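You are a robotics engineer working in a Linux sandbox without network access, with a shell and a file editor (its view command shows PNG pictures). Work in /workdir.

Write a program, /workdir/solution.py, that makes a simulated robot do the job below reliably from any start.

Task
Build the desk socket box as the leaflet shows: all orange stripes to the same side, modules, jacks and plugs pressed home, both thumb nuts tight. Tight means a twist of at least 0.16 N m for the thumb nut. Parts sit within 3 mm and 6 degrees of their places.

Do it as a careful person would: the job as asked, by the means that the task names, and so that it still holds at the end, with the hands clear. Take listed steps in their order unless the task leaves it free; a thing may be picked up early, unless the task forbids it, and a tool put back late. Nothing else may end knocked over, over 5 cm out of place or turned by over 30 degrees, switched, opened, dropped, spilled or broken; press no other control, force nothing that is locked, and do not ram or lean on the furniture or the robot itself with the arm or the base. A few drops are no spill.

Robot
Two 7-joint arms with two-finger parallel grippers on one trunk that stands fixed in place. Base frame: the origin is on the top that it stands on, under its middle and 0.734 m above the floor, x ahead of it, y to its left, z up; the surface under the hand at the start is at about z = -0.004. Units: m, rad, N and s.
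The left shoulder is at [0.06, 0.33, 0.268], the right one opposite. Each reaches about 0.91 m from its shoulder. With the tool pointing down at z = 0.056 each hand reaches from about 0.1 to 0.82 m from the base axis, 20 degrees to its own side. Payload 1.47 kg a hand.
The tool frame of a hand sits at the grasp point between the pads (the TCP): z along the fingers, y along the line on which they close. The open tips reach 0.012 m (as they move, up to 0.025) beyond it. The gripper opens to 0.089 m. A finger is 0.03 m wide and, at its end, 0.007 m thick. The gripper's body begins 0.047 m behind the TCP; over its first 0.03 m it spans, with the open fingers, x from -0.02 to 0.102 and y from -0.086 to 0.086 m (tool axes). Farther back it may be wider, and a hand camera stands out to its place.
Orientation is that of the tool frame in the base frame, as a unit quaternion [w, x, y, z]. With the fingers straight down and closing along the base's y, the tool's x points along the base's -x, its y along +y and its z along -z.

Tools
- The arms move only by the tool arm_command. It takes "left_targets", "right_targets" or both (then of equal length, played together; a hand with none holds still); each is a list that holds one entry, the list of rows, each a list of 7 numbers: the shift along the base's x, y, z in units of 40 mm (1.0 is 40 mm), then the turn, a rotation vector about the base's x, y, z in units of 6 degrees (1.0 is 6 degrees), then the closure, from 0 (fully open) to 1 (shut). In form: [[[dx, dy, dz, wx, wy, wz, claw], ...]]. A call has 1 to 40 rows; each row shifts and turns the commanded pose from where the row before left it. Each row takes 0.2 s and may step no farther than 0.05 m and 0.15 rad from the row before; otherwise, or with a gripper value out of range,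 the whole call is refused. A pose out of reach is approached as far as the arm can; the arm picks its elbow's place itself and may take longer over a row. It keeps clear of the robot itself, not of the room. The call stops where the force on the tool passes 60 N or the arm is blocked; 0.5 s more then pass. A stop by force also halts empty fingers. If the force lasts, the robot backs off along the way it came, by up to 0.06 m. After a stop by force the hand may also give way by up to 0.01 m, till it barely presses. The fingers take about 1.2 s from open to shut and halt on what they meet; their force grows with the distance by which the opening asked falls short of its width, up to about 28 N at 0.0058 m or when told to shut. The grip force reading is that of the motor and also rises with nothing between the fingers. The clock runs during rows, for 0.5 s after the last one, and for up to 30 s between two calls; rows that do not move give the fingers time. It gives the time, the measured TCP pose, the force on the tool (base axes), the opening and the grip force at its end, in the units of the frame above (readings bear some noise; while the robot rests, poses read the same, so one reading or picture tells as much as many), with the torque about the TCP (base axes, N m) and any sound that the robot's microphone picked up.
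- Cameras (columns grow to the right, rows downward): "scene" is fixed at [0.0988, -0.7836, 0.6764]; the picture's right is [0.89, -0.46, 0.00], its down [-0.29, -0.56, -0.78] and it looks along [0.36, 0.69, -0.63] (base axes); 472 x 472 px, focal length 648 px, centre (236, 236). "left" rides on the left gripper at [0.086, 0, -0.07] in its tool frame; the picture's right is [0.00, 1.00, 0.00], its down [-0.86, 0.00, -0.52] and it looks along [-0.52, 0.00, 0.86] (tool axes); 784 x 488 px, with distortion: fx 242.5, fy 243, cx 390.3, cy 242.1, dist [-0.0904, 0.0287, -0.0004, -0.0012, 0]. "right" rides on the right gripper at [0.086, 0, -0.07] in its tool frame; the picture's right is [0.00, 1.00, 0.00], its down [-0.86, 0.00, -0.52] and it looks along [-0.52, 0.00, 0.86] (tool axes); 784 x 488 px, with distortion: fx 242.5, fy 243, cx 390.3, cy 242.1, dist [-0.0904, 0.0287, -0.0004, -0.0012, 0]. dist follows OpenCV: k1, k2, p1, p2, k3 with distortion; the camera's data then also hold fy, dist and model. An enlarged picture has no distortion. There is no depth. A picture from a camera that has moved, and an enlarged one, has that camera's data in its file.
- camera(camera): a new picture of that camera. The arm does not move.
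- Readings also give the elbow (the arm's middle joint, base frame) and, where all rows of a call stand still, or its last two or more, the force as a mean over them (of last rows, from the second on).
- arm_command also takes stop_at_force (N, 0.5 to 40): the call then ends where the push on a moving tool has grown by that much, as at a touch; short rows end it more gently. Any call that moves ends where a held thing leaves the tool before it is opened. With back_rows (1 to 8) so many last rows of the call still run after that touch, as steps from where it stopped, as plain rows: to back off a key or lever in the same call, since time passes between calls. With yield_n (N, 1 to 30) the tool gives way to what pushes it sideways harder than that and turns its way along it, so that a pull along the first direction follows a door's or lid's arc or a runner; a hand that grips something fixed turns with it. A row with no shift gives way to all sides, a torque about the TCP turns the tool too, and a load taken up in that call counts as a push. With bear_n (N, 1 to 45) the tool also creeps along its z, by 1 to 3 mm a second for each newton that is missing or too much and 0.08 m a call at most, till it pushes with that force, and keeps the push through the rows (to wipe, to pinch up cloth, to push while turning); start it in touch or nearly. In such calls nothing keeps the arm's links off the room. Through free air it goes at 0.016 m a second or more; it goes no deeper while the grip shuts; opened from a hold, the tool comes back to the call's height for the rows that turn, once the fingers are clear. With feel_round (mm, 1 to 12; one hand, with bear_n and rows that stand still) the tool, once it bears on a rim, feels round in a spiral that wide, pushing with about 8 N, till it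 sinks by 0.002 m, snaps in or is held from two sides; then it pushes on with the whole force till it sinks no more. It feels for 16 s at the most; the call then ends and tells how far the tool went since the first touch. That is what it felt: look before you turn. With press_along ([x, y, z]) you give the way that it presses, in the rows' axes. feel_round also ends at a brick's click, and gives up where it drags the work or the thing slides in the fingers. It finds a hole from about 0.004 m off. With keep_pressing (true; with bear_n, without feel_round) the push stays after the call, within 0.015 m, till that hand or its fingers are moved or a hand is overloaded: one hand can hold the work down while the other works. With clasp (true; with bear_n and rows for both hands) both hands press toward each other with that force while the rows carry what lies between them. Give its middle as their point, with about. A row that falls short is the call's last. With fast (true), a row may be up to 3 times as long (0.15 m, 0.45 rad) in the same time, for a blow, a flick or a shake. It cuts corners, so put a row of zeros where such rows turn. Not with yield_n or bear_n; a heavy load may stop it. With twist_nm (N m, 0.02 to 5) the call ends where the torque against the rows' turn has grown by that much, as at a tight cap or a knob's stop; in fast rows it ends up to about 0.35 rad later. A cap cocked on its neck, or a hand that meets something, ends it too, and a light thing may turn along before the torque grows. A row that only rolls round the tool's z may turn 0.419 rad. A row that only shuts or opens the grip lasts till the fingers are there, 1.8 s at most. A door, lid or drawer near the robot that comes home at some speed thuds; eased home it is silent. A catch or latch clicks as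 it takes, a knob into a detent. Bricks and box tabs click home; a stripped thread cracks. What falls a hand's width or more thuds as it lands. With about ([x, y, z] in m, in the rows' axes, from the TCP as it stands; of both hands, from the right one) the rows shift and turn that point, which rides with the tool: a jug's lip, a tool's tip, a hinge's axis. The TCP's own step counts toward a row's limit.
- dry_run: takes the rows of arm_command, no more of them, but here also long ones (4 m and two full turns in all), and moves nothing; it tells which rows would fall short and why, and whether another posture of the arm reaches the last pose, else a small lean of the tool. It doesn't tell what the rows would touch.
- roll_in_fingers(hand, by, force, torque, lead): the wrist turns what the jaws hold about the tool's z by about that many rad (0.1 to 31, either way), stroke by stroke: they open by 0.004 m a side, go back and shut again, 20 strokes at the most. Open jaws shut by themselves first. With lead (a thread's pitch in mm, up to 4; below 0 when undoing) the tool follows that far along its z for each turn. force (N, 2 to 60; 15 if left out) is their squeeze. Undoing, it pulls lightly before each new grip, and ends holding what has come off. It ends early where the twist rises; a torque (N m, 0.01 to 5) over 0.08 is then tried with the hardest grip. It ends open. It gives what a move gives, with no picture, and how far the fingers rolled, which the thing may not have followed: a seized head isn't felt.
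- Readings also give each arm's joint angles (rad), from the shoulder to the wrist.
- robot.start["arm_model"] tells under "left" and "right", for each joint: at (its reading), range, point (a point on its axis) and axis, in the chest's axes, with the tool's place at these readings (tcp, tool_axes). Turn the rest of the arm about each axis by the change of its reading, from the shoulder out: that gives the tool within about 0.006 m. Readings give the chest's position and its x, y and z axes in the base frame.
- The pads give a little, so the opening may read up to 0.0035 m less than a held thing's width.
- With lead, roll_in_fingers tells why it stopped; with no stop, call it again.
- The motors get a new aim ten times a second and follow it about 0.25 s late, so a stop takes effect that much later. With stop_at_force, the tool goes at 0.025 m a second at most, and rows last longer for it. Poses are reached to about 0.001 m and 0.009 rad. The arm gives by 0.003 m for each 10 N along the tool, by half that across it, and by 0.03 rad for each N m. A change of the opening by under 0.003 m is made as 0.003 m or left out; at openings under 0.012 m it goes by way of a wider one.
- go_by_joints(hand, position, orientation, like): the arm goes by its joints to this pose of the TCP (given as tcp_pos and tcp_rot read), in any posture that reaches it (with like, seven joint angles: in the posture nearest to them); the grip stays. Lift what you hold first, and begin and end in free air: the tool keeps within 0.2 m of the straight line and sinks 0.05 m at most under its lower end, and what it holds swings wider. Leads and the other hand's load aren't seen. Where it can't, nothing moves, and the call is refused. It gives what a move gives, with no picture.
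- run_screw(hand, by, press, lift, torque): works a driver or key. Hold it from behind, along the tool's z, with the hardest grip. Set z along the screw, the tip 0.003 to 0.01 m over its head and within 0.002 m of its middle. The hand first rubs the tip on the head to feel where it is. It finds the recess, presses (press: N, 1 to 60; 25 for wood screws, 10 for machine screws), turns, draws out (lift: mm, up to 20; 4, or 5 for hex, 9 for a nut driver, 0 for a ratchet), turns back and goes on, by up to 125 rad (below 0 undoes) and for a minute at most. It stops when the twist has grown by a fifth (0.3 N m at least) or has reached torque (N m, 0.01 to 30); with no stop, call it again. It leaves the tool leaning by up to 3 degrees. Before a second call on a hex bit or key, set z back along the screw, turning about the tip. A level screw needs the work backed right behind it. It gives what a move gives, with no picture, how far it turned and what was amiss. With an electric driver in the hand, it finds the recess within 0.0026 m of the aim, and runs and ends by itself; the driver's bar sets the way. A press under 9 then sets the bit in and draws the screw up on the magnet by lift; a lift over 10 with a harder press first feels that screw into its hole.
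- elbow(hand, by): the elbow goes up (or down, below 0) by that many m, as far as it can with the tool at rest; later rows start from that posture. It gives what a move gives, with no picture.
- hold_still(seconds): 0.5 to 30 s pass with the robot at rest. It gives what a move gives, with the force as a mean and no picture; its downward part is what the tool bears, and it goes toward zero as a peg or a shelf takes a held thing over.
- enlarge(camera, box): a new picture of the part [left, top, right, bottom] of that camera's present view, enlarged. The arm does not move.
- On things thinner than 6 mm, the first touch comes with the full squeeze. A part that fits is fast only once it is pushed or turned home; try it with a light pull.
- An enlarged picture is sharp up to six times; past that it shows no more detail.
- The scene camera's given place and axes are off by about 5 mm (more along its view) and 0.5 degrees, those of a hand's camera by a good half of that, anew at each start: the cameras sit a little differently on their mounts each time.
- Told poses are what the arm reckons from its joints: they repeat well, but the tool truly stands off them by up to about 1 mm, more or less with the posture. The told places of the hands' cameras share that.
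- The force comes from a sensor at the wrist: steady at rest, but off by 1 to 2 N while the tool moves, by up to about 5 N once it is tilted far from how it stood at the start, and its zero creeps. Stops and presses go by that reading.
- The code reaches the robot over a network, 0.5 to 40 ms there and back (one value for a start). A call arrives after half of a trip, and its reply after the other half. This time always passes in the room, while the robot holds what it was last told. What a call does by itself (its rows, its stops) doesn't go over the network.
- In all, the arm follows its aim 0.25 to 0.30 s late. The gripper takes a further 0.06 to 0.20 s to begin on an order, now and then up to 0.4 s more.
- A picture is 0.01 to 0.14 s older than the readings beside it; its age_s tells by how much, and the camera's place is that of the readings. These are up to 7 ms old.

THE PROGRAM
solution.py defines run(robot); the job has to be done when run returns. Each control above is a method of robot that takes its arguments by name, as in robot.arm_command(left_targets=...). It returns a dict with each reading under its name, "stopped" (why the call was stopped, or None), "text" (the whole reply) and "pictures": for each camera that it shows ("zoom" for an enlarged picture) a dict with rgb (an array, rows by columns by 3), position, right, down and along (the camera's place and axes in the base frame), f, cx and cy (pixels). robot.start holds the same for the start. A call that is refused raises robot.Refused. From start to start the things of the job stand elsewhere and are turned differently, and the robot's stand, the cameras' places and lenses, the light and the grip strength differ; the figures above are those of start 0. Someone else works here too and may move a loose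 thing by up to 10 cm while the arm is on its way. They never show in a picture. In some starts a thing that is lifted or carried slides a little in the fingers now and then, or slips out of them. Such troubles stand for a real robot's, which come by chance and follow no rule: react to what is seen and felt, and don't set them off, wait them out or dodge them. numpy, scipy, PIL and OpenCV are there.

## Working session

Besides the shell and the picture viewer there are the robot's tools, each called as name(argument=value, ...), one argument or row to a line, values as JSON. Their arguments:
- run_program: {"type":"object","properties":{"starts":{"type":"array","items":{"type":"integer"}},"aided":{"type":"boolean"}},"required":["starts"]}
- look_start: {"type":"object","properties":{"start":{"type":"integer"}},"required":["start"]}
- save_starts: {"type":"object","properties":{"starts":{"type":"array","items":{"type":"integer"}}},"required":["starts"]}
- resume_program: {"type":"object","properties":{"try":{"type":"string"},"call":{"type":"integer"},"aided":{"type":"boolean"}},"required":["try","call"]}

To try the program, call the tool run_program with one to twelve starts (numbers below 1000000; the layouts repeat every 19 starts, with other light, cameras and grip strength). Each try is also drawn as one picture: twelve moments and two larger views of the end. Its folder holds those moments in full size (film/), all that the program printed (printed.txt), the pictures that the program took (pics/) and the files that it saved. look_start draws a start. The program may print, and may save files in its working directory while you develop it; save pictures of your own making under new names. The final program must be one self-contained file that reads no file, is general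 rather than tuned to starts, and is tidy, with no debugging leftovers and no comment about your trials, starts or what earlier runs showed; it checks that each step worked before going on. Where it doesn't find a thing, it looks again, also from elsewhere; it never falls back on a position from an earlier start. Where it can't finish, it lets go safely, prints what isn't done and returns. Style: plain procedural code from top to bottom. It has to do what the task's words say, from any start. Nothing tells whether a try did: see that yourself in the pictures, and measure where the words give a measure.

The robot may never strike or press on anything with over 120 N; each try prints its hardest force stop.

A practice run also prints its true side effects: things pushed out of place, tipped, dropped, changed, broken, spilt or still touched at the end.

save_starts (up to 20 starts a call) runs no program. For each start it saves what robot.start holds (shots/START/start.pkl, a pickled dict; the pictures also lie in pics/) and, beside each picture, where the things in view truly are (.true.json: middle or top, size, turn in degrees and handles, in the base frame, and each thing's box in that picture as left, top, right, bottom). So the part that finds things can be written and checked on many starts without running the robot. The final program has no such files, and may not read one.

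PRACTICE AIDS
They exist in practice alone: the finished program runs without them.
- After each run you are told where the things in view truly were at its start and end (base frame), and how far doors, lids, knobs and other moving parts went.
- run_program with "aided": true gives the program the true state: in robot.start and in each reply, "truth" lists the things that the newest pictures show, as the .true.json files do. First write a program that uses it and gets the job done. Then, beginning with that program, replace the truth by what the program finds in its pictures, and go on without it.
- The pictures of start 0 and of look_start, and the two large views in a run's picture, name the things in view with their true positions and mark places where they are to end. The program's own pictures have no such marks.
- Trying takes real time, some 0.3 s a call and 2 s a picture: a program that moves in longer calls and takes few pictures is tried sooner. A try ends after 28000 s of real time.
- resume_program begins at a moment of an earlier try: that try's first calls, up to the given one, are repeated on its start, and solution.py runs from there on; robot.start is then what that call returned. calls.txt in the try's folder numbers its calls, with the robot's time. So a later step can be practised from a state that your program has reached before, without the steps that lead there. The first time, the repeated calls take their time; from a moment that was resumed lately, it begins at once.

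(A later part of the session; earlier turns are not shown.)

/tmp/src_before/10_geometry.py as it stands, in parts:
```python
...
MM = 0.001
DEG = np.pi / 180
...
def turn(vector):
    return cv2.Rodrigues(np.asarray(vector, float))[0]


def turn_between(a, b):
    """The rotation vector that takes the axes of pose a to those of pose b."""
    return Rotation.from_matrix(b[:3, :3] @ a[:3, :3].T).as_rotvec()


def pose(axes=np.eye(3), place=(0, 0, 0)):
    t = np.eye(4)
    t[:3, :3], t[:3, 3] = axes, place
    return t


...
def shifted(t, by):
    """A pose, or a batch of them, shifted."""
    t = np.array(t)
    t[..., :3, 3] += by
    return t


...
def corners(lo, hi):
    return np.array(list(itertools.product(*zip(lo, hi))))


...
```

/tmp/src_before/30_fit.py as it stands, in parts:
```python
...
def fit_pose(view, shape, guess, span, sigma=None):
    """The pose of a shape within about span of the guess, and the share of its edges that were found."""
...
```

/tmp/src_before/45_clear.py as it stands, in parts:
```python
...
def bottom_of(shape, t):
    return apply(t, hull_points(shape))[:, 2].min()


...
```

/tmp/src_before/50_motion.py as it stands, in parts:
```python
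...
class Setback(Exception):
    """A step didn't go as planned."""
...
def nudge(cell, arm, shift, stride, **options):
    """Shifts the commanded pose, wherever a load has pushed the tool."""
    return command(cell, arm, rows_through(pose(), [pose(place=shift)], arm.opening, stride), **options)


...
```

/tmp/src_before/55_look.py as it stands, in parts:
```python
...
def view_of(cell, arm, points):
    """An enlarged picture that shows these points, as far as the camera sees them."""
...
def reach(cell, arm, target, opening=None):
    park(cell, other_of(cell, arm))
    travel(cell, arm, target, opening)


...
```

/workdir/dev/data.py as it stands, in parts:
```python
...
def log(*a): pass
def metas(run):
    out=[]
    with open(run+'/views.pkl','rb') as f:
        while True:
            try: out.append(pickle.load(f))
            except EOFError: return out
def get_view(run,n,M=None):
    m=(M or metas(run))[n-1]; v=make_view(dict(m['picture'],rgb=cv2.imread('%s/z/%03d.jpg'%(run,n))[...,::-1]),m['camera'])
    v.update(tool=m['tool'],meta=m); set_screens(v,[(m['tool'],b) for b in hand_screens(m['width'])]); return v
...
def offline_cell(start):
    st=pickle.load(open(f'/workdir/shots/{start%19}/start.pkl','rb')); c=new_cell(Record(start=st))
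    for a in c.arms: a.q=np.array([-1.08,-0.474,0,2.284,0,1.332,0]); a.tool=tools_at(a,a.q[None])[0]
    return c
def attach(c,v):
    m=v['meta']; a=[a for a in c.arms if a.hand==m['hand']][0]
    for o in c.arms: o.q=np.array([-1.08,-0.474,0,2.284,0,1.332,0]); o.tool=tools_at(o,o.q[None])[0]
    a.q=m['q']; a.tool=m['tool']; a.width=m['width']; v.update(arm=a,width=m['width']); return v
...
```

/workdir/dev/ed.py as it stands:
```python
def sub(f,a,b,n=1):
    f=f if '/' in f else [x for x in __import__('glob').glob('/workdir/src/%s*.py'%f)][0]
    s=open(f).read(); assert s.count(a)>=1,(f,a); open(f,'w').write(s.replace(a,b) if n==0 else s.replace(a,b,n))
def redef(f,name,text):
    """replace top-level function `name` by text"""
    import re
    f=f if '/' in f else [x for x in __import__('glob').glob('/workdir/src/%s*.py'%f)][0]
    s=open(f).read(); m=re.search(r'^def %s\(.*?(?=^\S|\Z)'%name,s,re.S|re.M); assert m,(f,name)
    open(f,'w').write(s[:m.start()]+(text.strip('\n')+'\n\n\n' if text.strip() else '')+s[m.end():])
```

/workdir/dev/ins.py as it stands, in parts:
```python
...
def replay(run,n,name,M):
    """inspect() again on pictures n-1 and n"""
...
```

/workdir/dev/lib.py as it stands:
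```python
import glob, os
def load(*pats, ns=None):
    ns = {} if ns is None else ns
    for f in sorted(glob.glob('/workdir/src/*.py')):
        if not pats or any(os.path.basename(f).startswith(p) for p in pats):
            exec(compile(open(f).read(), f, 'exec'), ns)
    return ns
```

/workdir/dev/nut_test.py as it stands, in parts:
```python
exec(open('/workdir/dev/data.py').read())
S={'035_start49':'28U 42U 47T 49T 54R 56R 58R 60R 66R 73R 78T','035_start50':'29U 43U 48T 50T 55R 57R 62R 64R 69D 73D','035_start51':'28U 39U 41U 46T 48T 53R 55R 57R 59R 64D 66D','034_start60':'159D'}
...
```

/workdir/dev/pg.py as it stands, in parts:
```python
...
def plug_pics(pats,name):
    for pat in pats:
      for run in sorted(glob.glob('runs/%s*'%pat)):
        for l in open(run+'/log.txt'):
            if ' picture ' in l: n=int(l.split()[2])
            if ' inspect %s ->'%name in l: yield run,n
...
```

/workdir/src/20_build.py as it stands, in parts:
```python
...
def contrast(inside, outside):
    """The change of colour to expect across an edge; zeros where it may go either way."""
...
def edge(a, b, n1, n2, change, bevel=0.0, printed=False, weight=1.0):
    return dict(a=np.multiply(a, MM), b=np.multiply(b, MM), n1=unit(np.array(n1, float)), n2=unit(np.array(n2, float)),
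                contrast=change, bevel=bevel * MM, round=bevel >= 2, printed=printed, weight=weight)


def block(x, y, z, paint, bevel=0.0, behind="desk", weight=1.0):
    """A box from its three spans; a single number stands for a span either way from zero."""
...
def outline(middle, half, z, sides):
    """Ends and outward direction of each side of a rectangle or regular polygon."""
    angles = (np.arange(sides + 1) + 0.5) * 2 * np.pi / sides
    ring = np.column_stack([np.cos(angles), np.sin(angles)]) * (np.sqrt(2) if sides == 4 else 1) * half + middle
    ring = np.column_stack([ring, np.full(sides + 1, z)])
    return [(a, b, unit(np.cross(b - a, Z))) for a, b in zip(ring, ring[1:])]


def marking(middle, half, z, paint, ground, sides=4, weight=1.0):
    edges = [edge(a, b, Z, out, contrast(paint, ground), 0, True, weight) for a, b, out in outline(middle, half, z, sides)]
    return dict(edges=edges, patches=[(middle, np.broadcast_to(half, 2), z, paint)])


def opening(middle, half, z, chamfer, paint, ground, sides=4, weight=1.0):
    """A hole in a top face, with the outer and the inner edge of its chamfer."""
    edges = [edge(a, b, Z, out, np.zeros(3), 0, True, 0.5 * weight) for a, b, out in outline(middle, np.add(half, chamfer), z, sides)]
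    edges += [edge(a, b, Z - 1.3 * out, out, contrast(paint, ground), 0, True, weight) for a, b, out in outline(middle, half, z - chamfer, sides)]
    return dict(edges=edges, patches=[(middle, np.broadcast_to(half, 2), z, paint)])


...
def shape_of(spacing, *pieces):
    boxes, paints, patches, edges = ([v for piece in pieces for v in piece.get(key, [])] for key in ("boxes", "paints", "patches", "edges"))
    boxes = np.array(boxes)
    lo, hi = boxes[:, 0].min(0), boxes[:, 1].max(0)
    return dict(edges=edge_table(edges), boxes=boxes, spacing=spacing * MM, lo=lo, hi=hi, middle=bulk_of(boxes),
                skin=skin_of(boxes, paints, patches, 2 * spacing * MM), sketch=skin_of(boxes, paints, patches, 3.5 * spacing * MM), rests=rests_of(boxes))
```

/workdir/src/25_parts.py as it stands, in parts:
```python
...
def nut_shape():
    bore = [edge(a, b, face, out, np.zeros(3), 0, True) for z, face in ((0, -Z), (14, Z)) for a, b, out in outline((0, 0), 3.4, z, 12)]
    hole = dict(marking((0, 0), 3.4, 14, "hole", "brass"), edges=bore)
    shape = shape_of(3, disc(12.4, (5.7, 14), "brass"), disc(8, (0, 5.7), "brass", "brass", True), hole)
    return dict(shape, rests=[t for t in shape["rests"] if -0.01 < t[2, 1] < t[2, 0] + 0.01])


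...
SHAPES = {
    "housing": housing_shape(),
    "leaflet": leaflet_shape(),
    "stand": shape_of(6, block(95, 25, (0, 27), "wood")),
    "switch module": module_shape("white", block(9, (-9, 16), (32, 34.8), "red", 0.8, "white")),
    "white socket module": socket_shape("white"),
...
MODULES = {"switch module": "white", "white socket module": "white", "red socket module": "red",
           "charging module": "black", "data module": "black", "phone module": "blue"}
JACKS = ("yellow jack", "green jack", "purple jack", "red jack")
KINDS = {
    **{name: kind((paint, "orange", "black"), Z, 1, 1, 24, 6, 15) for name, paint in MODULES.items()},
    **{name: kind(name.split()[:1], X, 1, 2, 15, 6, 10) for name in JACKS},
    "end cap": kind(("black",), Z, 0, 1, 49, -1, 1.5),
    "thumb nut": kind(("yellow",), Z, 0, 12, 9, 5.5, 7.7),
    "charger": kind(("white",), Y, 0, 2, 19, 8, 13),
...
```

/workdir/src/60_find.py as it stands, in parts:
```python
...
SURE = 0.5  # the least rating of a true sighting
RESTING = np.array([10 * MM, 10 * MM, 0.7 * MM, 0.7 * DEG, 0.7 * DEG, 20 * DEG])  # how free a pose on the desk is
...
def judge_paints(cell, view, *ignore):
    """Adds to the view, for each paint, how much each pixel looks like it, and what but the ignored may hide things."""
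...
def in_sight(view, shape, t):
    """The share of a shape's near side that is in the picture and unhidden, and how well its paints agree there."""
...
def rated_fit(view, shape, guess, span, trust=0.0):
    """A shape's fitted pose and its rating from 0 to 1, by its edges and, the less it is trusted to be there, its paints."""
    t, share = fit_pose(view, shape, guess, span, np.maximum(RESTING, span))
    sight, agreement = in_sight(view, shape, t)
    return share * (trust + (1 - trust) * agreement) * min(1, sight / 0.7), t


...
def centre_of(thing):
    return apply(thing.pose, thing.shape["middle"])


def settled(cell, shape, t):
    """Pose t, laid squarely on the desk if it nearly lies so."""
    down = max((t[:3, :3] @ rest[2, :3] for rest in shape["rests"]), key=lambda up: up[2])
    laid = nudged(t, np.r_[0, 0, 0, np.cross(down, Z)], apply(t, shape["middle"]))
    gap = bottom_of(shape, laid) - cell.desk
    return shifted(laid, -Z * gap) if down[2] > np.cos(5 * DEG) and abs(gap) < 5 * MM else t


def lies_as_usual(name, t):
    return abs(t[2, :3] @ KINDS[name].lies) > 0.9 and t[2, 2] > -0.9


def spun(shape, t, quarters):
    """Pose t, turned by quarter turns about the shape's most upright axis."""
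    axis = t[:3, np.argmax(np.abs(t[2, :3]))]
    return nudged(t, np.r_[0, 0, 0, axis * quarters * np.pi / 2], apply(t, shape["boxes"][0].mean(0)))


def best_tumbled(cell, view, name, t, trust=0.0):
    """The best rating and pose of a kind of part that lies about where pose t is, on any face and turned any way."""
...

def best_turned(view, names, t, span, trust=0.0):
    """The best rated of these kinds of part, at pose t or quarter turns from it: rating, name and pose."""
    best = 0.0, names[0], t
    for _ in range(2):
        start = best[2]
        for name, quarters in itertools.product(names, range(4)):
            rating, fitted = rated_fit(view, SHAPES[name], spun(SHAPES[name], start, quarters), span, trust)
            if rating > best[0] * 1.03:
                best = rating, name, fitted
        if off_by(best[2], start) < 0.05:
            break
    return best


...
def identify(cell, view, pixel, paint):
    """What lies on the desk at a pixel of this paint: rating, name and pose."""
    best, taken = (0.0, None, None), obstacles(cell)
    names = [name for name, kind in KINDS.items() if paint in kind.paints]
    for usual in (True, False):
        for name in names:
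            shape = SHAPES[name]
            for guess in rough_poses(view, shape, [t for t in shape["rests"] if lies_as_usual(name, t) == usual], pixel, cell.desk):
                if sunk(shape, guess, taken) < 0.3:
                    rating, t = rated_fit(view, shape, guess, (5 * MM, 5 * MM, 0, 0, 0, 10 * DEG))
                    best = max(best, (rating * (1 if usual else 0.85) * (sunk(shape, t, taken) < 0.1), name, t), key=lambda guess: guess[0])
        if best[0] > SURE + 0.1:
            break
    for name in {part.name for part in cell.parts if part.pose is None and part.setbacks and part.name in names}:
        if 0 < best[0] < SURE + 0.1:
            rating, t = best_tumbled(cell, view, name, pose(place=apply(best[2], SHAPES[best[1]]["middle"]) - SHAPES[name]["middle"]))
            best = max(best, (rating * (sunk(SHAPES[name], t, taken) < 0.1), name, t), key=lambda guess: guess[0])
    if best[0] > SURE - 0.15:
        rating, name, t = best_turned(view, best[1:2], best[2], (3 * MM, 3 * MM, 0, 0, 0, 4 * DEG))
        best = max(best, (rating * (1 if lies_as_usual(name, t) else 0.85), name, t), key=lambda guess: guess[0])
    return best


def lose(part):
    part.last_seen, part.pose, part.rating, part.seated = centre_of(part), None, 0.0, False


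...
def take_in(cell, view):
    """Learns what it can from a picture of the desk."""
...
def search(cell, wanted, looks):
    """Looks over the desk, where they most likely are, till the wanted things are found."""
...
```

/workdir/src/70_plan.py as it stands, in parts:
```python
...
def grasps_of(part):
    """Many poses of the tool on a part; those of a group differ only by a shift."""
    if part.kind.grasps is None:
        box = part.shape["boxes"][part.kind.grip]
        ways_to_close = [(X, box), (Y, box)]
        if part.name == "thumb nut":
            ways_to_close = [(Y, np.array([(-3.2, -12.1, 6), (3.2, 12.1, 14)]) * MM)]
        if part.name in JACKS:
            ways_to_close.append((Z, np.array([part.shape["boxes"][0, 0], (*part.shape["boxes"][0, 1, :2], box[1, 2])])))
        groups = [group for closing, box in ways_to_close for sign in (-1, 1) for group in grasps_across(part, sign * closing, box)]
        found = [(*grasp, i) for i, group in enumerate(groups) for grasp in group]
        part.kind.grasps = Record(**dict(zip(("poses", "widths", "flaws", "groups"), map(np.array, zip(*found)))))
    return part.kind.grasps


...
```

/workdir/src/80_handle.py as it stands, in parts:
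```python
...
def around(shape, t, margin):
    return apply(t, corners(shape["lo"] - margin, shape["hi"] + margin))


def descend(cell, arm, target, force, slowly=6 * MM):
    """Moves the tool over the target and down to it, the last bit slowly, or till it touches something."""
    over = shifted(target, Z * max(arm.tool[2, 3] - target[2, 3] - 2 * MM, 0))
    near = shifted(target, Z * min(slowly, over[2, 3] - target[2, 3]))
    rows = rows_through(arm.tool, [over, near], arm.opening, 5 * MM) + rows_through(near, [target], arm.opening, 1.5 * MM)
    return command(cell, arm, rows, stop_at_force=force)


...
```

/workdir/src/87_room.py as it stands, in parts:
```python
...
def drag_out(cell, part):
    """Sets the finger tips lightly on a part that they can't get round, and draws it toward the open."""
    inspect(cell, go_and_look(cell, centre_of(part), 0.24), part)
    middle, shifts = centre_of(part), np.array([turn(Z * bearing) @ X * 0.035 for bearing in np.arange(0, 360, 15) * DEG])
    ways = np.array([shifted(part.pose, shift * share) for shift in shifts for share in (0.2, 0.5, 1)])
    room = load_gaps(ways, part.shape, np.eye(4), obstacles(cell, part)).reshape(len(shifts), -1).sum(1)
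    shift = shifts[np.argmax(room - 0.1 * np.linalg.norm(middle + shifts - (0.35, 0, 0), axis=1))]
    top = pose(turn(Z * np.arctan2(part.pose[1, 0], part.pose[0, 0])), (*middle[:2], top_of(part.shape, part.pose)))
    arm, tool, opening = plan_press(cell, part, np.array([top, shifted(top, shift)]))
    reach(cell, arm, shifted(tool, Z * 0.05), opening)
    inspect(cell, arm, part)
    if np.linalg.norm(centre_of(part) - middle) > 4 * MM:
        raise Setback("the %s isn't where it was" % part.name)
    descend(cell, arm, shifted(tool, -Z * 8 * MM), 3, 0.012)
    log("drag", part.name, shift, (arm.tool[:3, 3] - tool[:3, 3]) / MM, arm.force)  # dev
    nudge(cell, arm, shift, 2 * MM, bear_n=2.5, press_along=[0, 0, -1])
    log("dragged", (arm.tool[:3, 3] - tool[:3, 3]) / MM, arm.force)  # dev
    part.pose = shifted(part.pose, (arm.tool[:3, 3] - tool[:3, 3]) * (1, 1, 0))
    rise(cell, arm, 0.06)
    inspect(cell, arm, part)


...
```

```bash
cd /workdir && cat /tmp/ins.txt; for s in 49 50 51; do echo == $s; dev/T 036_start$s 0 900 110 | grep -E "drag |dragged|SETBACK|UP|WANTED|BACK|FETCHED|inspect|put down|heard" | sed -E 's/inspect ([a-z ]+) -> [a-z ]+ ([0-9.]+) [0-9.]+ [0-9.]+ (\[[^]]*\]).*/i \2 \3/; s/put down [a-z ]+ ([-0-9.]+).*/put \1/; s/\[-?0\.[0-9]* -?0\.[0-9]* -?[01]\.[0-9]*\]$//; s/UP [a-z ]*$/UP ?/' | cut -d' ' -f2- | tr '\n' ';' | sed 's/;drag /\ndrag /g; s/;UP/\nUP/g;s/;BACK/\nBACK/g' ; echo; done
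```

```text
jack 93 100 92 75 89 80 81 88 83 84 [45:61  0.99 0.33 0.99 116] 87 77 91 83 79 82 74 98 92 99 90 81 90 68 99 79 85 83 69 100 92 57 87 82 89 [49:87  0.53 0.53 0.51 1] 90 88 88 88 89 79 83 100 82 73 100 85 79 87 72 88 [51:86 at it seemed 0.01 0.01 0.00 0] 95 90 93 84 89 83 100 82 74 85 80 92 87 83 97 91 87 88 70 100 80 82 94 91 76 100 84 87 82 75 100 86 75 92 [58:46  0.85 0.43 0.85 90] 83 83 99 85 95 93 89 100 85 99 86 100 92 59 90 75 81 90 96 100 84 85 83 86 88 79 90 86
cap 100 85 81 96 73 96 84 99 97 100 100 100 100 95 89 100 84 78 76 91 96 75 98 89 84 90 [60:111  0.86 0.22 0.86 180] [60:113  0.80 0.71 0.82 90] 97 79 [60:125  0.97 0.97 0.97 180] 88 [62:118  0.99 0.99 0.99 180] 88 94
== 49
i 0.91 ;i 0.91 
drag charger [0. 0.03 0.] [0.01 -0.79 -0.18] ;dragged [0.51 33.30 -0.28] [0.4 -0.8 2.2];i 0.91 ;i 0.99 ;i 0.99 
drag red socket module [-0.01 -0.03 0.] [0.62 0.42 0.47] ;dragged [-17.57 -30.47 0.37] [0.3 0.5 2.7];i 0.99 ;i 0.89 ;i 0.81 
drag green jack [0.03 0.01 0.] [0.6 -0.14 -3.00] ;dragged [30.5 17.65 -3.00] [-0.8 -0.4 3.4];i 0.84 ;i 0.88 ;i 0.92 
drag thumb nut [-0.01 0.03 0.] [-0.25 -0.18 -0.07] ;dragged [-18.25 30.11 0.22] [0.6 -0.3 2.3];i 0.94 ;i 0.93 ;i 0.95 
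drag end cap [0.00 0.03 0.] [1.09 0.14 0.44] ;dragged [9.89 34.34 0.34] [-0.3 -0.7 2.7];i 0.90 ;i 0.95 ;i 0.89 
drag switch module [-0.03 -0.01 0.] [0.26 -0.28 -2.21] ;dragged [-30.43 -17.08 -2.31] [0.8 0.4 2.2];i 0.89 ;i 0.81 
UP ?;i 0.88 ;put 2.04;WANTED ;i 0.84 
UP ?;i 0.94 ;put 2.43;WANTED ;i 0.87 
UP ?;i 0.91 ;put 2.54;WANTED ;i 0.80 
UP ?;i 0.88 ;put 1.73;WANTED ;i 0.96 
UP ?;i 0.86 ;put 2.26;WANTED 
BACK;i 0.92 ;SETBACK the thumb nut needs another grasp;i 0.92 ;FETCHED;put 0.29;i 0.92 
UP ?;i 0.81 ;SETBACK the phone module isn't what it seemed;[part], 4); inspect(cell, go_and_look(cell, centre_of(part), 0.22), part); log("UP", part.name, p;
== 50
i 0.77 ;i 0.82 
drag charger [0.01 -0.03 0.] [0.37 0.50 -7.87] ;dragged [18.17 -29.79 -26.37] ;SETBACK the charger isn't where it was {p22};i 0.87 ;i 0.93 
drag red socket module [0.01 -0.03 0.] [0.24 0.46 0.57] [0.5 -1. 0.6];dragged [18.84 -30.23 0.77] [-0.3 -0.1 3.7];i 0.93 ;i 0.94 ;i 0.77 
drag green jack [-0. -0.03 0.] [0.10 -0.26 -0.37] ;dragged [0.00 -34.16 -0.47] ;i 0.79 ;i 0.89 ;i 0.92 
drag thumb nut [-0.01 0.03 0.] [0.12 0.04 0.02] ;dragged [-17.88 30.24 -2.37] ;SETBACK the thumb nut isn't where it was {p39};i 0.79 ;i 0.9 
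drag end cap [0. 0.03 0.] [-0.07 0.21 -0.16] ;dragged [0.32 33.71 -0.26] [-0.2 -1.5 3.1];i 0.86 ;i 0.92 ;i 0.91 
drag switch module [0.03 -0.01 0.] [-0.33 0.33 -2.28] ;dragged [29.86 -17.76 -2.48] [-0.7 0.2 3.3];i 0.86 ;i 0.89 
UP ?;i 0.90 ;put 2.73;WANTED ;i 0.81 
UP ?;i 0.92 ;put 1.74;WANTED ;i 0.77 
UP ?;i 0.88 ;put 1.79;WANTED ;i 0.80 
UP ?;i 0.93 ;put 1.85;WANTED ;i 0.98 
UP ?;i 0.86 ;put 1.99;WANTED 
BACK;i 0.95 ;SETBACK the thumb nut needs another grasp;i 0.91 ;put 0.13;i 0.93 ;FETCHED;put -0.05;i 0.83 
UP ?;i 0.94 ;put 1.01;WANTED ;i 0.86 
UP ?;i 0.85 ;put 0.53;WANTED ;i 0.88 
UP ?;i 0.99 ;put 3.98;WANTED ;i 0.65 
UP ?
BACK;i 0.96 ;put 9.68;i 0.91 ;put -0.01;i 0.96 ;FETCHED;put 0.47;
== 51
i 0.68 ;i 0.75 
drag charger [0.03 0.01 0.] [-0.33 0.08 0.03] ;dragged [30.46 17.78 -7.56] ;SETBACK the charger isn't where it was {p20};i 0.92 ;i 0.93 
drag red socket module [0.03 0.01 0.] [-0.66 -0.04 -8.47] ;dragged [30.93 17.85 -19.47] ;SETBACK the red socket module isn't where it was {p25};i 0.76 ;i 0.74 
drag green jack [-0.00 -0.03 0.] [0.41 0.07 -0.12] ;dragged [-8.68 -34.22 -3.02] [-0.4 -0.2 3.];SETBACK the green jack isn't where it was {p30};i 0.99 ;i 0.83 
drag thumb nut [-0.01 0.03 0.] [0.29 -0.31 0.60] [0.1 0.4 4.5];dragged [-17.31 30.58 -5.69] ;SETBACK the thumb nut isn't where it was {p35};i 0.89 ;i 0.91 
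drag end cap [-0.02 0.02 0.] [-0.42 0.38 -0.59] ;dragged [-24.72 24.88 -0.39] [0.3 -1.1 2.7];i 0.89 ;i 0.91 ;i 0.93 
drag switch module [0.03 -0.00 0.] [0.08 -0.99 -1.61] ;dragged [34.38 -9.29 -1.71] ;i 0.91 ;i 0.84 
UP ?;i 0.97 ;put 2.09;WANTED ;i 0.86 
UP ?;i 0.94 ;put 2.19;WANTED ;i 0.92 
UP ?;i 0.94 ;put 1.80;WANTED ;i 0.88 
UP ?;i 0.81 ;put 2.04;WANTED ;i 0.93 
UP ?;i 0.89 ;put 2.20;WANTED 
BACK;i 0.99 ;SETBACK the thumb nut needs another grasp;i 0.94 ;FETCHED;put 0.39;i 0.95 
UP ?;i 0.80 ;put -0.09;WANTED ;i 0.93 
UP ?;i 0.85 ;put 0.14;WANTED ;i 0.88 
UP ?;i 0.97 ;put 4.41;WANTED ;i 0.89 
UP ?
BACK;i 0.91 ;put 0.27;i 0.85 ;put 0.53;i 0.96 ;FETCHED;put -0.05;
```

```bash
cd /workdir && dev/T 036_start49 225 490 130 | grep -v "load\|gripped\|TOUCH" | cut -c1-130 | head -50; dev/V 036_start49 3 0.5 $(dev/T 036_start49 0 900 60 | grep "inspect phone" | sed 's/.*{p//; s/}//; s/.*,//' | tr '\n' ' ') 034_start60 113
```

```text
229.1 inspect thumb nut -> thumb nut 0.88 0.88 0.88 [-0.05 -0.10 0.24] [0.06 -0.25 -0.19] {p54,55}
250.4 put down thumb nut 2.04 [-1.6 0.8 -0.4]
252.8 WANTED [0.83 0. 0.55]
257.1 inspect thumb nut -> thumb nut 0.84 0.84 0.94 [0.03 0.34 0.93] [0.49 -0.06 -0.29] {p59,60}
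257.1 UP thumb nut [0.00 0.00 1.]
257.1 plan thumb nut 19.92 direct inf here 1.43 there 1.43
266.1 inspect thumb nut -> thumb nut 0.94 0.94 0.97 [0.07 -0.05 0.84] [0.04 -0.04 0.21] {p61,62}
282.8 put down thumb nut 2.43 [-0.2 0. 0.1]
285.1 WANTED [0.83 0. 0.55]
289.4 inspect thumb nut -> thumb nut 0.87 0.87 0.91 [-0.01 -0.02 0.39] [0.39 -0.39 1.64] {p66,67}
289.4 UP thumb nut [-0.00 -0.00 1.]
289.4 plan thumb nut 21.60 direct inf here 1.49 there 1.43
295.6 inspect thumb nut -> thumb nut 0.91 0.91 0.88 [0.02 -0.17 1.09] [0.05 -0.02 0.60] {p68,69}
312.3 put down thumb nut 2.54 [-0.2 0.5 0.1]
314.8 WANTED [0.83 0. 0.55]
318.4 inspect thumb nut -> thumb nut 0.80 0.80 0.80 [0.20 -0.11 -0.02] [0.28 0.10 -0.22] {p73,74}
318.4 UP thumb nut [-0.00 0.00 1.]
318.4 plan thumb nut 20.81 direct inf here 1.65 there 1.43
331.4 inspect thumb nut -> thumb nut 0.88 0.88 0.85 [0.02 -0.07 0.23] [0.07 0.02 0.75] {p75,76}
350.3 put down thumb nut 1.73 [0. 0.1 0.3]
352.7 WANTED [0.83 0. 0.55]
362.8 inspect thumb nut -> thumb nut 0.96 0.96 0.96 [-0.02 -0.13 0.24] [-0.02 -0.22 0.69] {p80,81}
362.8 UP thumb nut [-0.00 0.00 1.]
362.8 plan thumb nut 21.56 direct inf here 1.46 there 1.43
368.4 inspect thumb nut -> thumb nut 0.86 0.86 0.86 [0.30 0.05 0.77] [-0.03 -0.05 0.27] {p82,83}
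384.8 put down thumb nut 2.26 [-0.4 0.5 0.1]
387.4 WANTED [0.83 0. 0.55]
387.4 BACK
390.0 plan thumb nut 9.21 direct inf here 1.43 there 3.01
392.8 inspect thumb nut -> thumb nut 0.92 0.92 0.92 [-0.21 -0.59 0.58] [0.00 -0.03 -0.00] {p87,88}
392.8 SETBACK the thumb nut needs another grasp
396.9 plan thumb nut 4.45 direct 4.45 here 1.43 there 3.01
408.0 inspect thumb nut -> thumb nut 0.92 0.92 0.92 [-0.11 0.32 0.81] [-0.28 -0.21 -0.02] {p89,90}
415.2 FETCHED
426.9 put down thumb nut 0.29 [-0.2 0.2 -0.5]
441.0 inspect phone module -> phone module 0.92 0.92 0.92 [0.15 -0.06 0.15] [-0.07 -0.02 0.09] {p94,95}
441.0 UP phone module [-0.01 0.00 1.]
441.0 plan phone module 7.42 direct inf here 1.05 there 0.23
447.7 inspect phone module -> data module 0.81 0.81 0.81 [0.24 0.01 0.26] [-0.04 0.30 0.09] {p96,97}
447.7 SETBACK the phone module isn't what it seemed
450.9 search ['phone module'] [0.114 0.165 0.013]
452.6 search ['phone module'] [0.35 -0.135 0.013] {p98}
459.7 search ['phone module'] [0.262 -0.465 0.013] {p99}
470.5 search ['phone module'] [0.528 0.195 0.013] {p100}
480.7 Traceback (most recent call last): {p101}
File "solution.py", line 2360, in run
try: real_run(robot)
~~~~~~~~^^^^^^^
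File "solution.py", line 2388, in real_run
attempt(cell, free_hands); attempt(cell, see, part)
```

View /workdir/v/a.png

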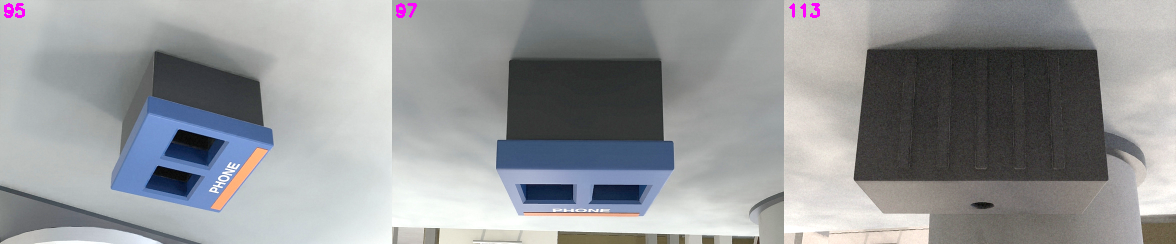

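```bash
cd /workdir && cat > /tmp/b.py <<'E'
__name__='x'
exec(open('/workdir/dev/ins.py').read())
run='runs/036_start49'; M=metas(run)
err,L,v,part=replay(run,97,'phone module',M); print(err,L)
t=dict(M[95]['things'])['phone module']
for n in MODULES:
    tt,sh=fit_pose(v,SHAPES[n],t,(2*MM,2*MM,0,0,0,3*DEG),RESTING); print(n,sh,in_sight(v,SHAPES[n],tt))
run='runs/034_start60'; M=metas(run)
err,L,v,part=replay(run,113,'end cap',M); print(err,L,part.pose)
E
python3 /tmp/b.py; sed -n 1,36p src/25_parts.py | cut -c1-190; grep -n "def cap_shape" -A10 src/25_parts.py
```

```text
the phone module isn't what it seemed [('inspect', 'phone module', '->', 'data module', np.float64(0.817648668331427), np.float64(0.817648668331427), np.float64(0.8176448179226434), array([0.246, 0.022, 0.274]), array([-0.058,  0.305,  0.064]))]
switch module 0.7197911989013882 (np.float64(1.0), np.float64(0.5188666510950999))
white socket module 0.7747955491137837 (np.float64(1.0), np.float64(0.6523764876215641))
red socket module 0.4717616360664344 (np.float64(1.0), np.float64(0.602442148096108))
charging module 0.7449811576524095 (np.float64(1.0), np.float64(0.4963633718013101))
data module 0.9223710155111032 (np.float64(1.0), np.float64(0.7804762948683082))
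phone module 0.7860994102589929 (np.float64(1.0), np.float64(0.9783881381252623))
 [('inspect', 'end cap', '->', 'end cap', np.float64(0.8012475729415846), np.float64(0.7067347631152263), np.float64(0.8214482007476047), array([  7.539,  -2.825, -30.498]), array([37.696, 81.489,  0.183]))] [[-0.011  0.419 -0.908  0.105]
 [ 0.005  0.908  0.419 -0.022]
 [ 1.     0.    -0.012  0.004]
 [ 0.     0.     0.     1.   ]]
# ---------------------------------------------------------------- the kit

PITCH, DECK, FLOOR, STUD = 48.0, 45.5, 5.0, 158.6  # housing: bay to bay, top face, top of the foot plate, middle to stud
LEAFLET_LEAN = 30 * DEG


def module_shape(paint, *face):
    return shape_of(4, block(20.3, 20.3, (0, 24), "black", 0.3, weight=0.7), block(22.5, 22.5, (24, 32), paint, 0.8),
                    marking((0, -19.2), (20, 2), 32, "orange", paint, weight=1.5), *face)


def socket_shape(paint):
    return module_shape(paint, *[opening((x, 2), 2.3, 32, 1.1, "hole", paint, 8) for x in (-9.5, 9.5)])


def outlet_shape(paint):
    return module_shape(paint, *[opening((x, 2), (7.5, 8.3), 32, 1, "hole", paint) for x in (-10.5, 10.5)])


def jack_shape(paint):
    mouth = marking((0, 0), (5.73, 4.08), 24, "hole", "desk", weight=0.8)["edges"]
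    return shape_of(2, block(7.3, 8.1, (0, 15), paint, 0.4), block(8.5, 9.5, (15, 24), paint, 0.7), dict(edges=mouth))


def cap_shape():
    """An end cap, whose ribs stand out a little beyond its edges."""
    body = dict(block((-9.9, 25.2), 32.9, (0, 40), "black"), edges=block((-9.9, 23.9), 32.9, (0, 40), "black", 0.3)["edges"])
    return shape_of(4, body, marking((0, 0), 3.5, 40, "hole", "black", 12, 2))


def pin_shape(x):
    sides = block((x - 1.9, x + 1.9), 1.9, (-1, 22), "pin", 2, weight=2.5)["edges"]
    tip = [edge(a, b, -Z, out, np.zeros(3), weight=4) for a, b, out in outline((x, 0), 0.7, 0, 4)]
    return dict(block((x - 2, x + 2), 2, (0, 20), "pin"), edges=sides + tip)


25:def cap_shape():
26-    """An end cap, whose ribs stand out a little beyond its edges."""
27-    body = dict(block((-9.9, 25.2), 32.9, (0, 40), "black"), edges=block((-9.9, 23.9), 32.9, (0, 40), "black", 0.3)["edges"])
28-    return shape_of(4, body, marking((0, 0), 3.5, 40, "hole", "black", 12, 2))
29-
30-
31-def pin_shape(x):
32-    sides = block((x - 1.9, x + 1.9), 1.9, (-1, 22), "pin", 2, weight=2.5)["edges"]
33-    tip = [edge(a, b, -Z, out, np.zeros(3), weight=4) for a, b, out in outline((x, 0), 0.7, 0, 4)]
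34-    return dict(block((x - 2, x + 2), 2, (0, 20), "pin"), edges=sides + tip)
35-
```

```bash
cd /workdir && dev/V 034_start60 4 0.42 104 110 111 113 118 120 125 127
```

```text
(no output)
```

View /workdir/v/a.png

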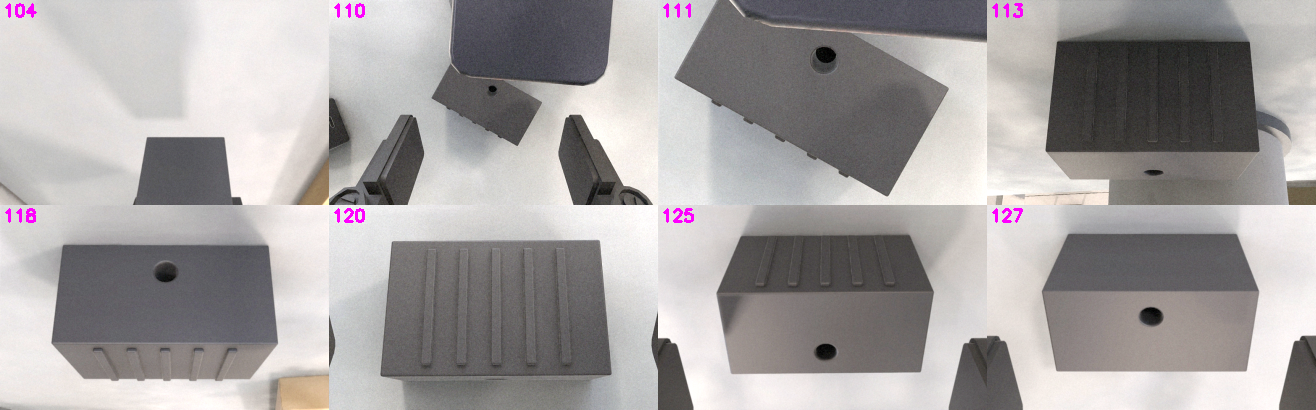

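```bash
cd /workdir && cat > /tmp/b.py <<'E'
exec(open('/workdir/dev/data.py').read())
import re
res={}
for run in sorted(glob.glob('runs/03[146]_*')):
    M=metas(run)
    for l in open(run+'/log.txt'):
        if ' picture ' in l: n=int(l.split()[2])
        g=re.search(r' inspect (.*) -> ([a-z ]*) ',l)
        if g and re.search('module|jack',g[1]):
            name=g[1]; t=dict(M[n]['things'])[g[2]] if n<len(M) else None
            if t is None: t=dict(M[n-1]['things'])[name]
            c=offline_cell(0); c.desk=M[n-1]['desk']; v=attach(c,get_view(run,n,M))
            for th,(_,p) in zip(c.things,M[n-1]['things']): th.pose=p
            judge_paints(c,v,*[p for p in c.parts if p.name==name])
            fam=MODULES if name in MODULES else JACKS
            t=fit_pose(v,SHAPES[name],t,(2*MM,2*MM,0,0,0,3*DEG),RESTING)[0]
            a={k:in_sight(v,SHAPES[k],t)[1] for k in fam}; o=max((k for k in fam if k!=name),key=a.get)
            res.setdefault(name,[]).append((round(a[name]-a[o],2),round(a[name],2),o.split()[0],run[5:8]+run[-2:]+':%d'%n))
for k,r in res.items(): print(k,len(r),np.median([x[0] for x in r]),str(sorted(r)[:4]).replace('np.float64',''))
E
time python3 /tmp/b.py
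```

```text
switch module 34 0.2 [((-0.23), (0.16), 'data', '03651:45'), ((-0.2), (0.23), 'data', '03650:49'), ((-0.09), (0.12), 'data', '03649:49'), ((-0.07), (0.66), 'data', '03440:22')]
white socket module 30 0.195 [((-0.2), (0.75), 'switch', '03462:22'), ((-0.2), (0.76), 'switch', '03143:22'), ((0.04), (0.7), 'data', '03134:22'), ((0.11), (0.77), 'data', '03141:29')]
red socket module 36 0.38 [((-0.2), (0.28), 'data', '03651:24'), ((-0.17), (0.14), 'data', '03649:25'), ((-0.07), (0.19), 'data', '03650:26'), ((0.3), (0.96), 'switch', '03451:26')]
charging module 25 0.18 [((0.09), (0.82), 'data', '03137:37'), ((0.09), (0.97), 'data', '03452:52'), ((0.1), (0.78), 'data', '03460:39'), ((0.1), (0.96), 'data', '03454:34')]
data module 26 0.25 [((-0.05), (0.9), 'charging', '03134:39'), ((0.05), (0.95), 'charging', '03144:46'), ((0.1), (0.98), 'charging', '03127:42'), ((0.13), (0.95), 'charging', '03450:43')]
phone module 48 0.26 [((0.07), (0.97), 'charging', '03650:121'), ((0.1), (1.0), 'charging', '03650:123'), ((0.11), (0.95), 'charging', '03651:112'), ((0.11), (0.98), 'charging', '03651:114')]
yellow jack 53 0.99 [((0.94), (0.94), 'green', '03458:53'), ((0.95), (0.95), 'green', '03127:57'), ((0.95), (0.95), 'green', '03141:79'), ((0.95), (0.95), 'green', '03460:59')]
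green jack 56 0.96 [((0.0), (0.0), 'yellow', '03139:58'), ((0.0), (0.0), 'yellow', '03649:31'), ((0.0), (0.0), 'yellow', '03650:32'), ((0.0), (0.0), 'yellow', '03651:29')]
purple jack 59 0.92 [((0.31), (0.31), 'green', '03137:87'), ((0.53), (0.56), 'red', '03460:74'), ((0.59), (0.63), 'red', '03141:99'), ((0.64), (0.66), 'red', '03141:94')]
red jack 56 0.965 [(0.0, 0.0, 'yellow', '03451:86'), ((0.43), (0.44), 'yellow', '03449:87'), ((0.85), (0.88), 'yellow', '03128:102'), ((0.88), (0.88), 'yellow', '03451:97')]
real	1m39.788s
user	1m58.905s
sys	0m0.731s
```

```bash
cd /workdir && cat > /tmp/e.py <<'E'
exec(open('/workdir/dev/ed.py').read())
sub('25','''    return dict(shape, rests=[t for t in shape["rests"] if -0.01 < t[2, 1] < t[2, 0] + 0.01])
''','''    rests = ((0, 0, 0), (49, 0, 5.1), (49, 15, 5.2), (90, 0, 12), (90, 15, 12.2), (180, 0, 14))
    return dict(shape, rests=[pose(turn(Y * tilt * DEG) @ turn(Z * spin * DEG), Z * height * MM) for tilt, spin, height in rests])
''')
redef('25','cap_shape','''
def cap_shape():
    """An end cap, whose ribs stand out a little beyond its edges; it is the same either way up."""
    body = dict(block((-9.9, 25.2), 32.9, (0, 40), "black"), edges=block((-9.9, 23.9), 32.9, (0, 40), "black", 0.3)["edges"])
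    shape = shape_of(4, body, bore(3.5, 40, "black", 2))
    return dict(shape, rests=shape["rests"][:-1])
''')
s=open('/workdir/src/25_parts.py').read()
a=s.index('    bore = [edge'); b=s.index('    shape = shape_of(3, disc')
open('/workdir/src/25_parts.py','w').write(s[:a]+s[b:])
sub('25','"brass", "brass", True), hole)','"brass", "brass", True), bore(3.4, 14, "hole", 1))')
sub('20','def opening(','''def bore(radius, top, ground, weight):
    """A round hole right through a part."""
    edges = [edge(a, b, face, out, contrast("hole", ground), 0, True, weight)
             for z, face in ((0, -Z), (top, Z)) for a, b, out in outline((0, 0), radius, z, 12)]
    return dict(marking((0, 0), radius, top, "hole", ground), edges=edges)


def opening(''')
redef('60','lies_as_usual','''
def odds(name, t):
    """How far a rating counts; less where the part wouldn't lie on its usual face."""
    return 1 if abs(t[2, :3] @ KINDS[name].lies) > 0.9 and t[2, 2] > -0.9 else 0.85
''')
sub('60','for usual in (True, False):','for weight in (1, 0.85):')
sub('60','if lies_as_usual(name, t) == usual]','if odds(name, t) == weight]')
sub('60','rating * (1 if usual else 0.85) *','rating * weight *')
sub('60','rating * (1 if lies_as_usual(name, t) else 0.85)','rating * odds(name, t)')
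redef('80','inspect','''
def closest_fit(cell, view, part):
    """The pose of a part in a close picture; it may lie on another face than it seemed, or lean on something."""
    t = rated_fit(view, part.shape, settled(cell, part.shape, part.pose), (3 * MM, 3 * MM, 1 * MM, 0, 0, 5 * DEG))[1]
    rating, _, t = best_turned(view, [part.name], t, 0.5)
    if rating < 0.78:
        better, tumbled = best_tumbled(cell, view, part.name, t, 0.5)
        if better * odds(part.name, tumbled) > rating * odds(part.name, t) + 0.05:
            rating, t = better, tumbled
    better, leaning = rated_fit(view, part.shape, t, (3 * MM, 3 * MM, 3 * MM, 8 * DEG, 8 * DEG, 5 * DEG), 0.5)
    return leaning if better > rating + 0.2 and bottom_of(part.shape, leaning) > cell.desk - 3 * MM else t


def of_like_paint(view, part, t):
    """Those of a part's name and its family's whose paints agree with the picture about best."""
    names = [part.name] + [name for family in (MODULES, JACKS) if part.name in family for name in family if name != part.name]
    agreed = [max(in_sight(view, SHAPES[name], spun(part.shape, t, quarters))[1] for quarters in range(4)) for name in names]
    return [name for name, agreement in zip(names, agreed) if agreement > max(agreed) - 0.13]


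def inspect(cell, arm, part):
    """Looks closely at a part on the desk and at its surroundings; it has to be there, and be what it seemed."""
    middle = centre_of(part)
    take_in(cell, view_of(cell, arm, middle + corners((-0.07, -0.07, 0), (0.07, 0.07, 0))))
    if part.pose is None or np.linalg.norm(centre_of(part) - middle) > 0.02:
        raise Setback("the %s isn't where it was" % part.name)
    view = view_of(cell, arm, around(part.shape, part.pose, 8 * MM))
    judge_paints(cell, view, part)
    t = closest_fit(cell, view, part)
    rating, name, t = best_turned(view, of_like_paint(view, part, t), t, 0.5)
    log("inspect", part.name, "->", name, rating, rating, rating, (t[:3, 3] - part.pose[:3, 3]) / MM, turn_between(part.pose, t) / DEG)  # dev
    if name != part.name or rating < 0.8 * SURE:
        lose(part)
        for other in cell.parts:
            if other.name == name and not other.seated and rating > SURE:
                other.pose, other.rating = t, rating
        raise Setback("the %s isn't what it seemed" % part.name)
    part.pose, part.rating = t, rating
''')
sub('60','def best_turned(view, names, t, span, trust=0.0):','def best_turned(view, names, t, trust=0.0):')
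sub('60','start, quarters), span, trust)','start, quarters), (3 * MM, 3 * MM, 0, 0, 0, 4 * DEG), trust)')
sub('60','best_turned(view, best[1:2], best[2], (3 * MM, 3 * MM, 0, 0, 0, 4 * DEG))','best_turned(view, best[1:2], best[2])')
sub('87','''    reach(cell, arm, shifted(tool, Z * 0.05), opening)
    inspect(cell, arm, part)
    if np.linalg.norm(centre_of(part) - middle) > 4 * MM:
        raise Setback("the %s isn't where it was" % part.name)
    descend(cell, arm, shifted(tool, -Z * 8 * MM), 3, 0.012)
    log("drag", part.name, shift, (arm.tool[:3, 3] - tool[:3, 3]) / MM, arm.force)  # dev
    nudge(cell, arm, shift, 2 * MM, bear_n=2.5, press_along=[0, 0, -1])
    log("dragged", (arm.tool[:3, 3] - tool[:3, 3]) / MM, arm.force)  # dev
    part.pose = shifted(part.pose, (arm.tool[:3, 3] - tool[:3, 3]) * (1, 1, 0))
''','''    reach(cell, arm, shifted(tool, Z * 0.04), opening)
    if descend(cell, arm, shifted(tool, -Z * 8 * MM), 3, 0.012)["stopped"]:
        nudge(cell, arm, shift, 2 * MM, bear_n=2.5, press_along=[0, 0, -1])
        log("dragged", part.name, shift, (arm.tool[:3, 3] - tool[:3, 3]) / MM, arm.force)  # dev
        part.pose = shifted(part.pose, (arm.tool[:3, 3] - tool[:3, 3]) * (1, 1, 0))
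''')
sub('70','''        groups = [group for closing''','''        if part.name in ("charger", "adaptor", "stick light"):
            ways_to_close.append((Z, np.array([(0.6 * box[0, 0], -3 * MM, 0), (0.6 * box[1, 0], 3 * MM, box[1, 2])])))
        groups = [group for closing''')
E
python3 /tmp/e.py; grep -n "best_turned\|lies_as" src/*.py | cut -c1-120; grep -n "def plug_shape" -A16 src/25_parts.py | cut -c1-200
```

```text
src/60_find.py:202:def best_turned(view, names, t, trust=0.0):
src/60_find.py:240:        rating, name, t = best_turned(view, best[1:2], best[2])
src/80_handle.py:27:    rating, _, t = best_turned(view, [part.name], t, 0.5)
src/80_handle.py:52:    rating, name, t = best_turned(view, of_like_paint(view, part, t), t, 0.5)
44:def plug_shape(paint, x, y, top, sheen, port, port_paint):
45-    """A plug; its sheen makes it look smaller by that much."""
46-    edges = block(x - 0.6 * sheen, y - sheen, (19, top - 1.4 * sheen), paint, 2.9)["edges"] + marking((0, 0), port, top, port_paint, paint, weight=2.5)["edges"]
47-    return shape_of(3, dict(block(x, y, (19, top), paint), edges=edges), pin_shape(-9.5), pin_shape(9.5))
48-
49-
50-def light_shape():
51-    """The stick light, whose rounded sides make it look slimmer than it is."""
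52-    body = dict(block(10, 5, (12, 46), "green"), edges=block(10.1, 4.5, (11.6, 46), "green", 0.7)["edges"])
53-    return shape_of(2, body, block(7.3, 3.5, (45, 48), "pin", 0.8, "green"), block(6, 2.25, (0, 12), "pin"))
54-
55-
56-def housing_shape():
57-    bays = [opening(((i - 2.5) * PITCH, 0), 20.85, DECK, 1.45, "steel", "steel", weight=0.7) for i in range(6)]
58-    studs = [block((x - 3, x + 3), 3, (FLOOR, 54), "steel", 3, "grey", 0.4) for x in (-STUD, STUD)]
59-    return shape_of(8, block(186, 38, (0, FLOOR), "black", weight=0.7), block(148.1, 32.9, (FLOOR, DECK), "steel", 0.4, weight=0.7),
60-                    marking((0, -28.5), (145.1, 2.5), DECK, "orange", "steel", weight=1.5), *bays, *studs)
```

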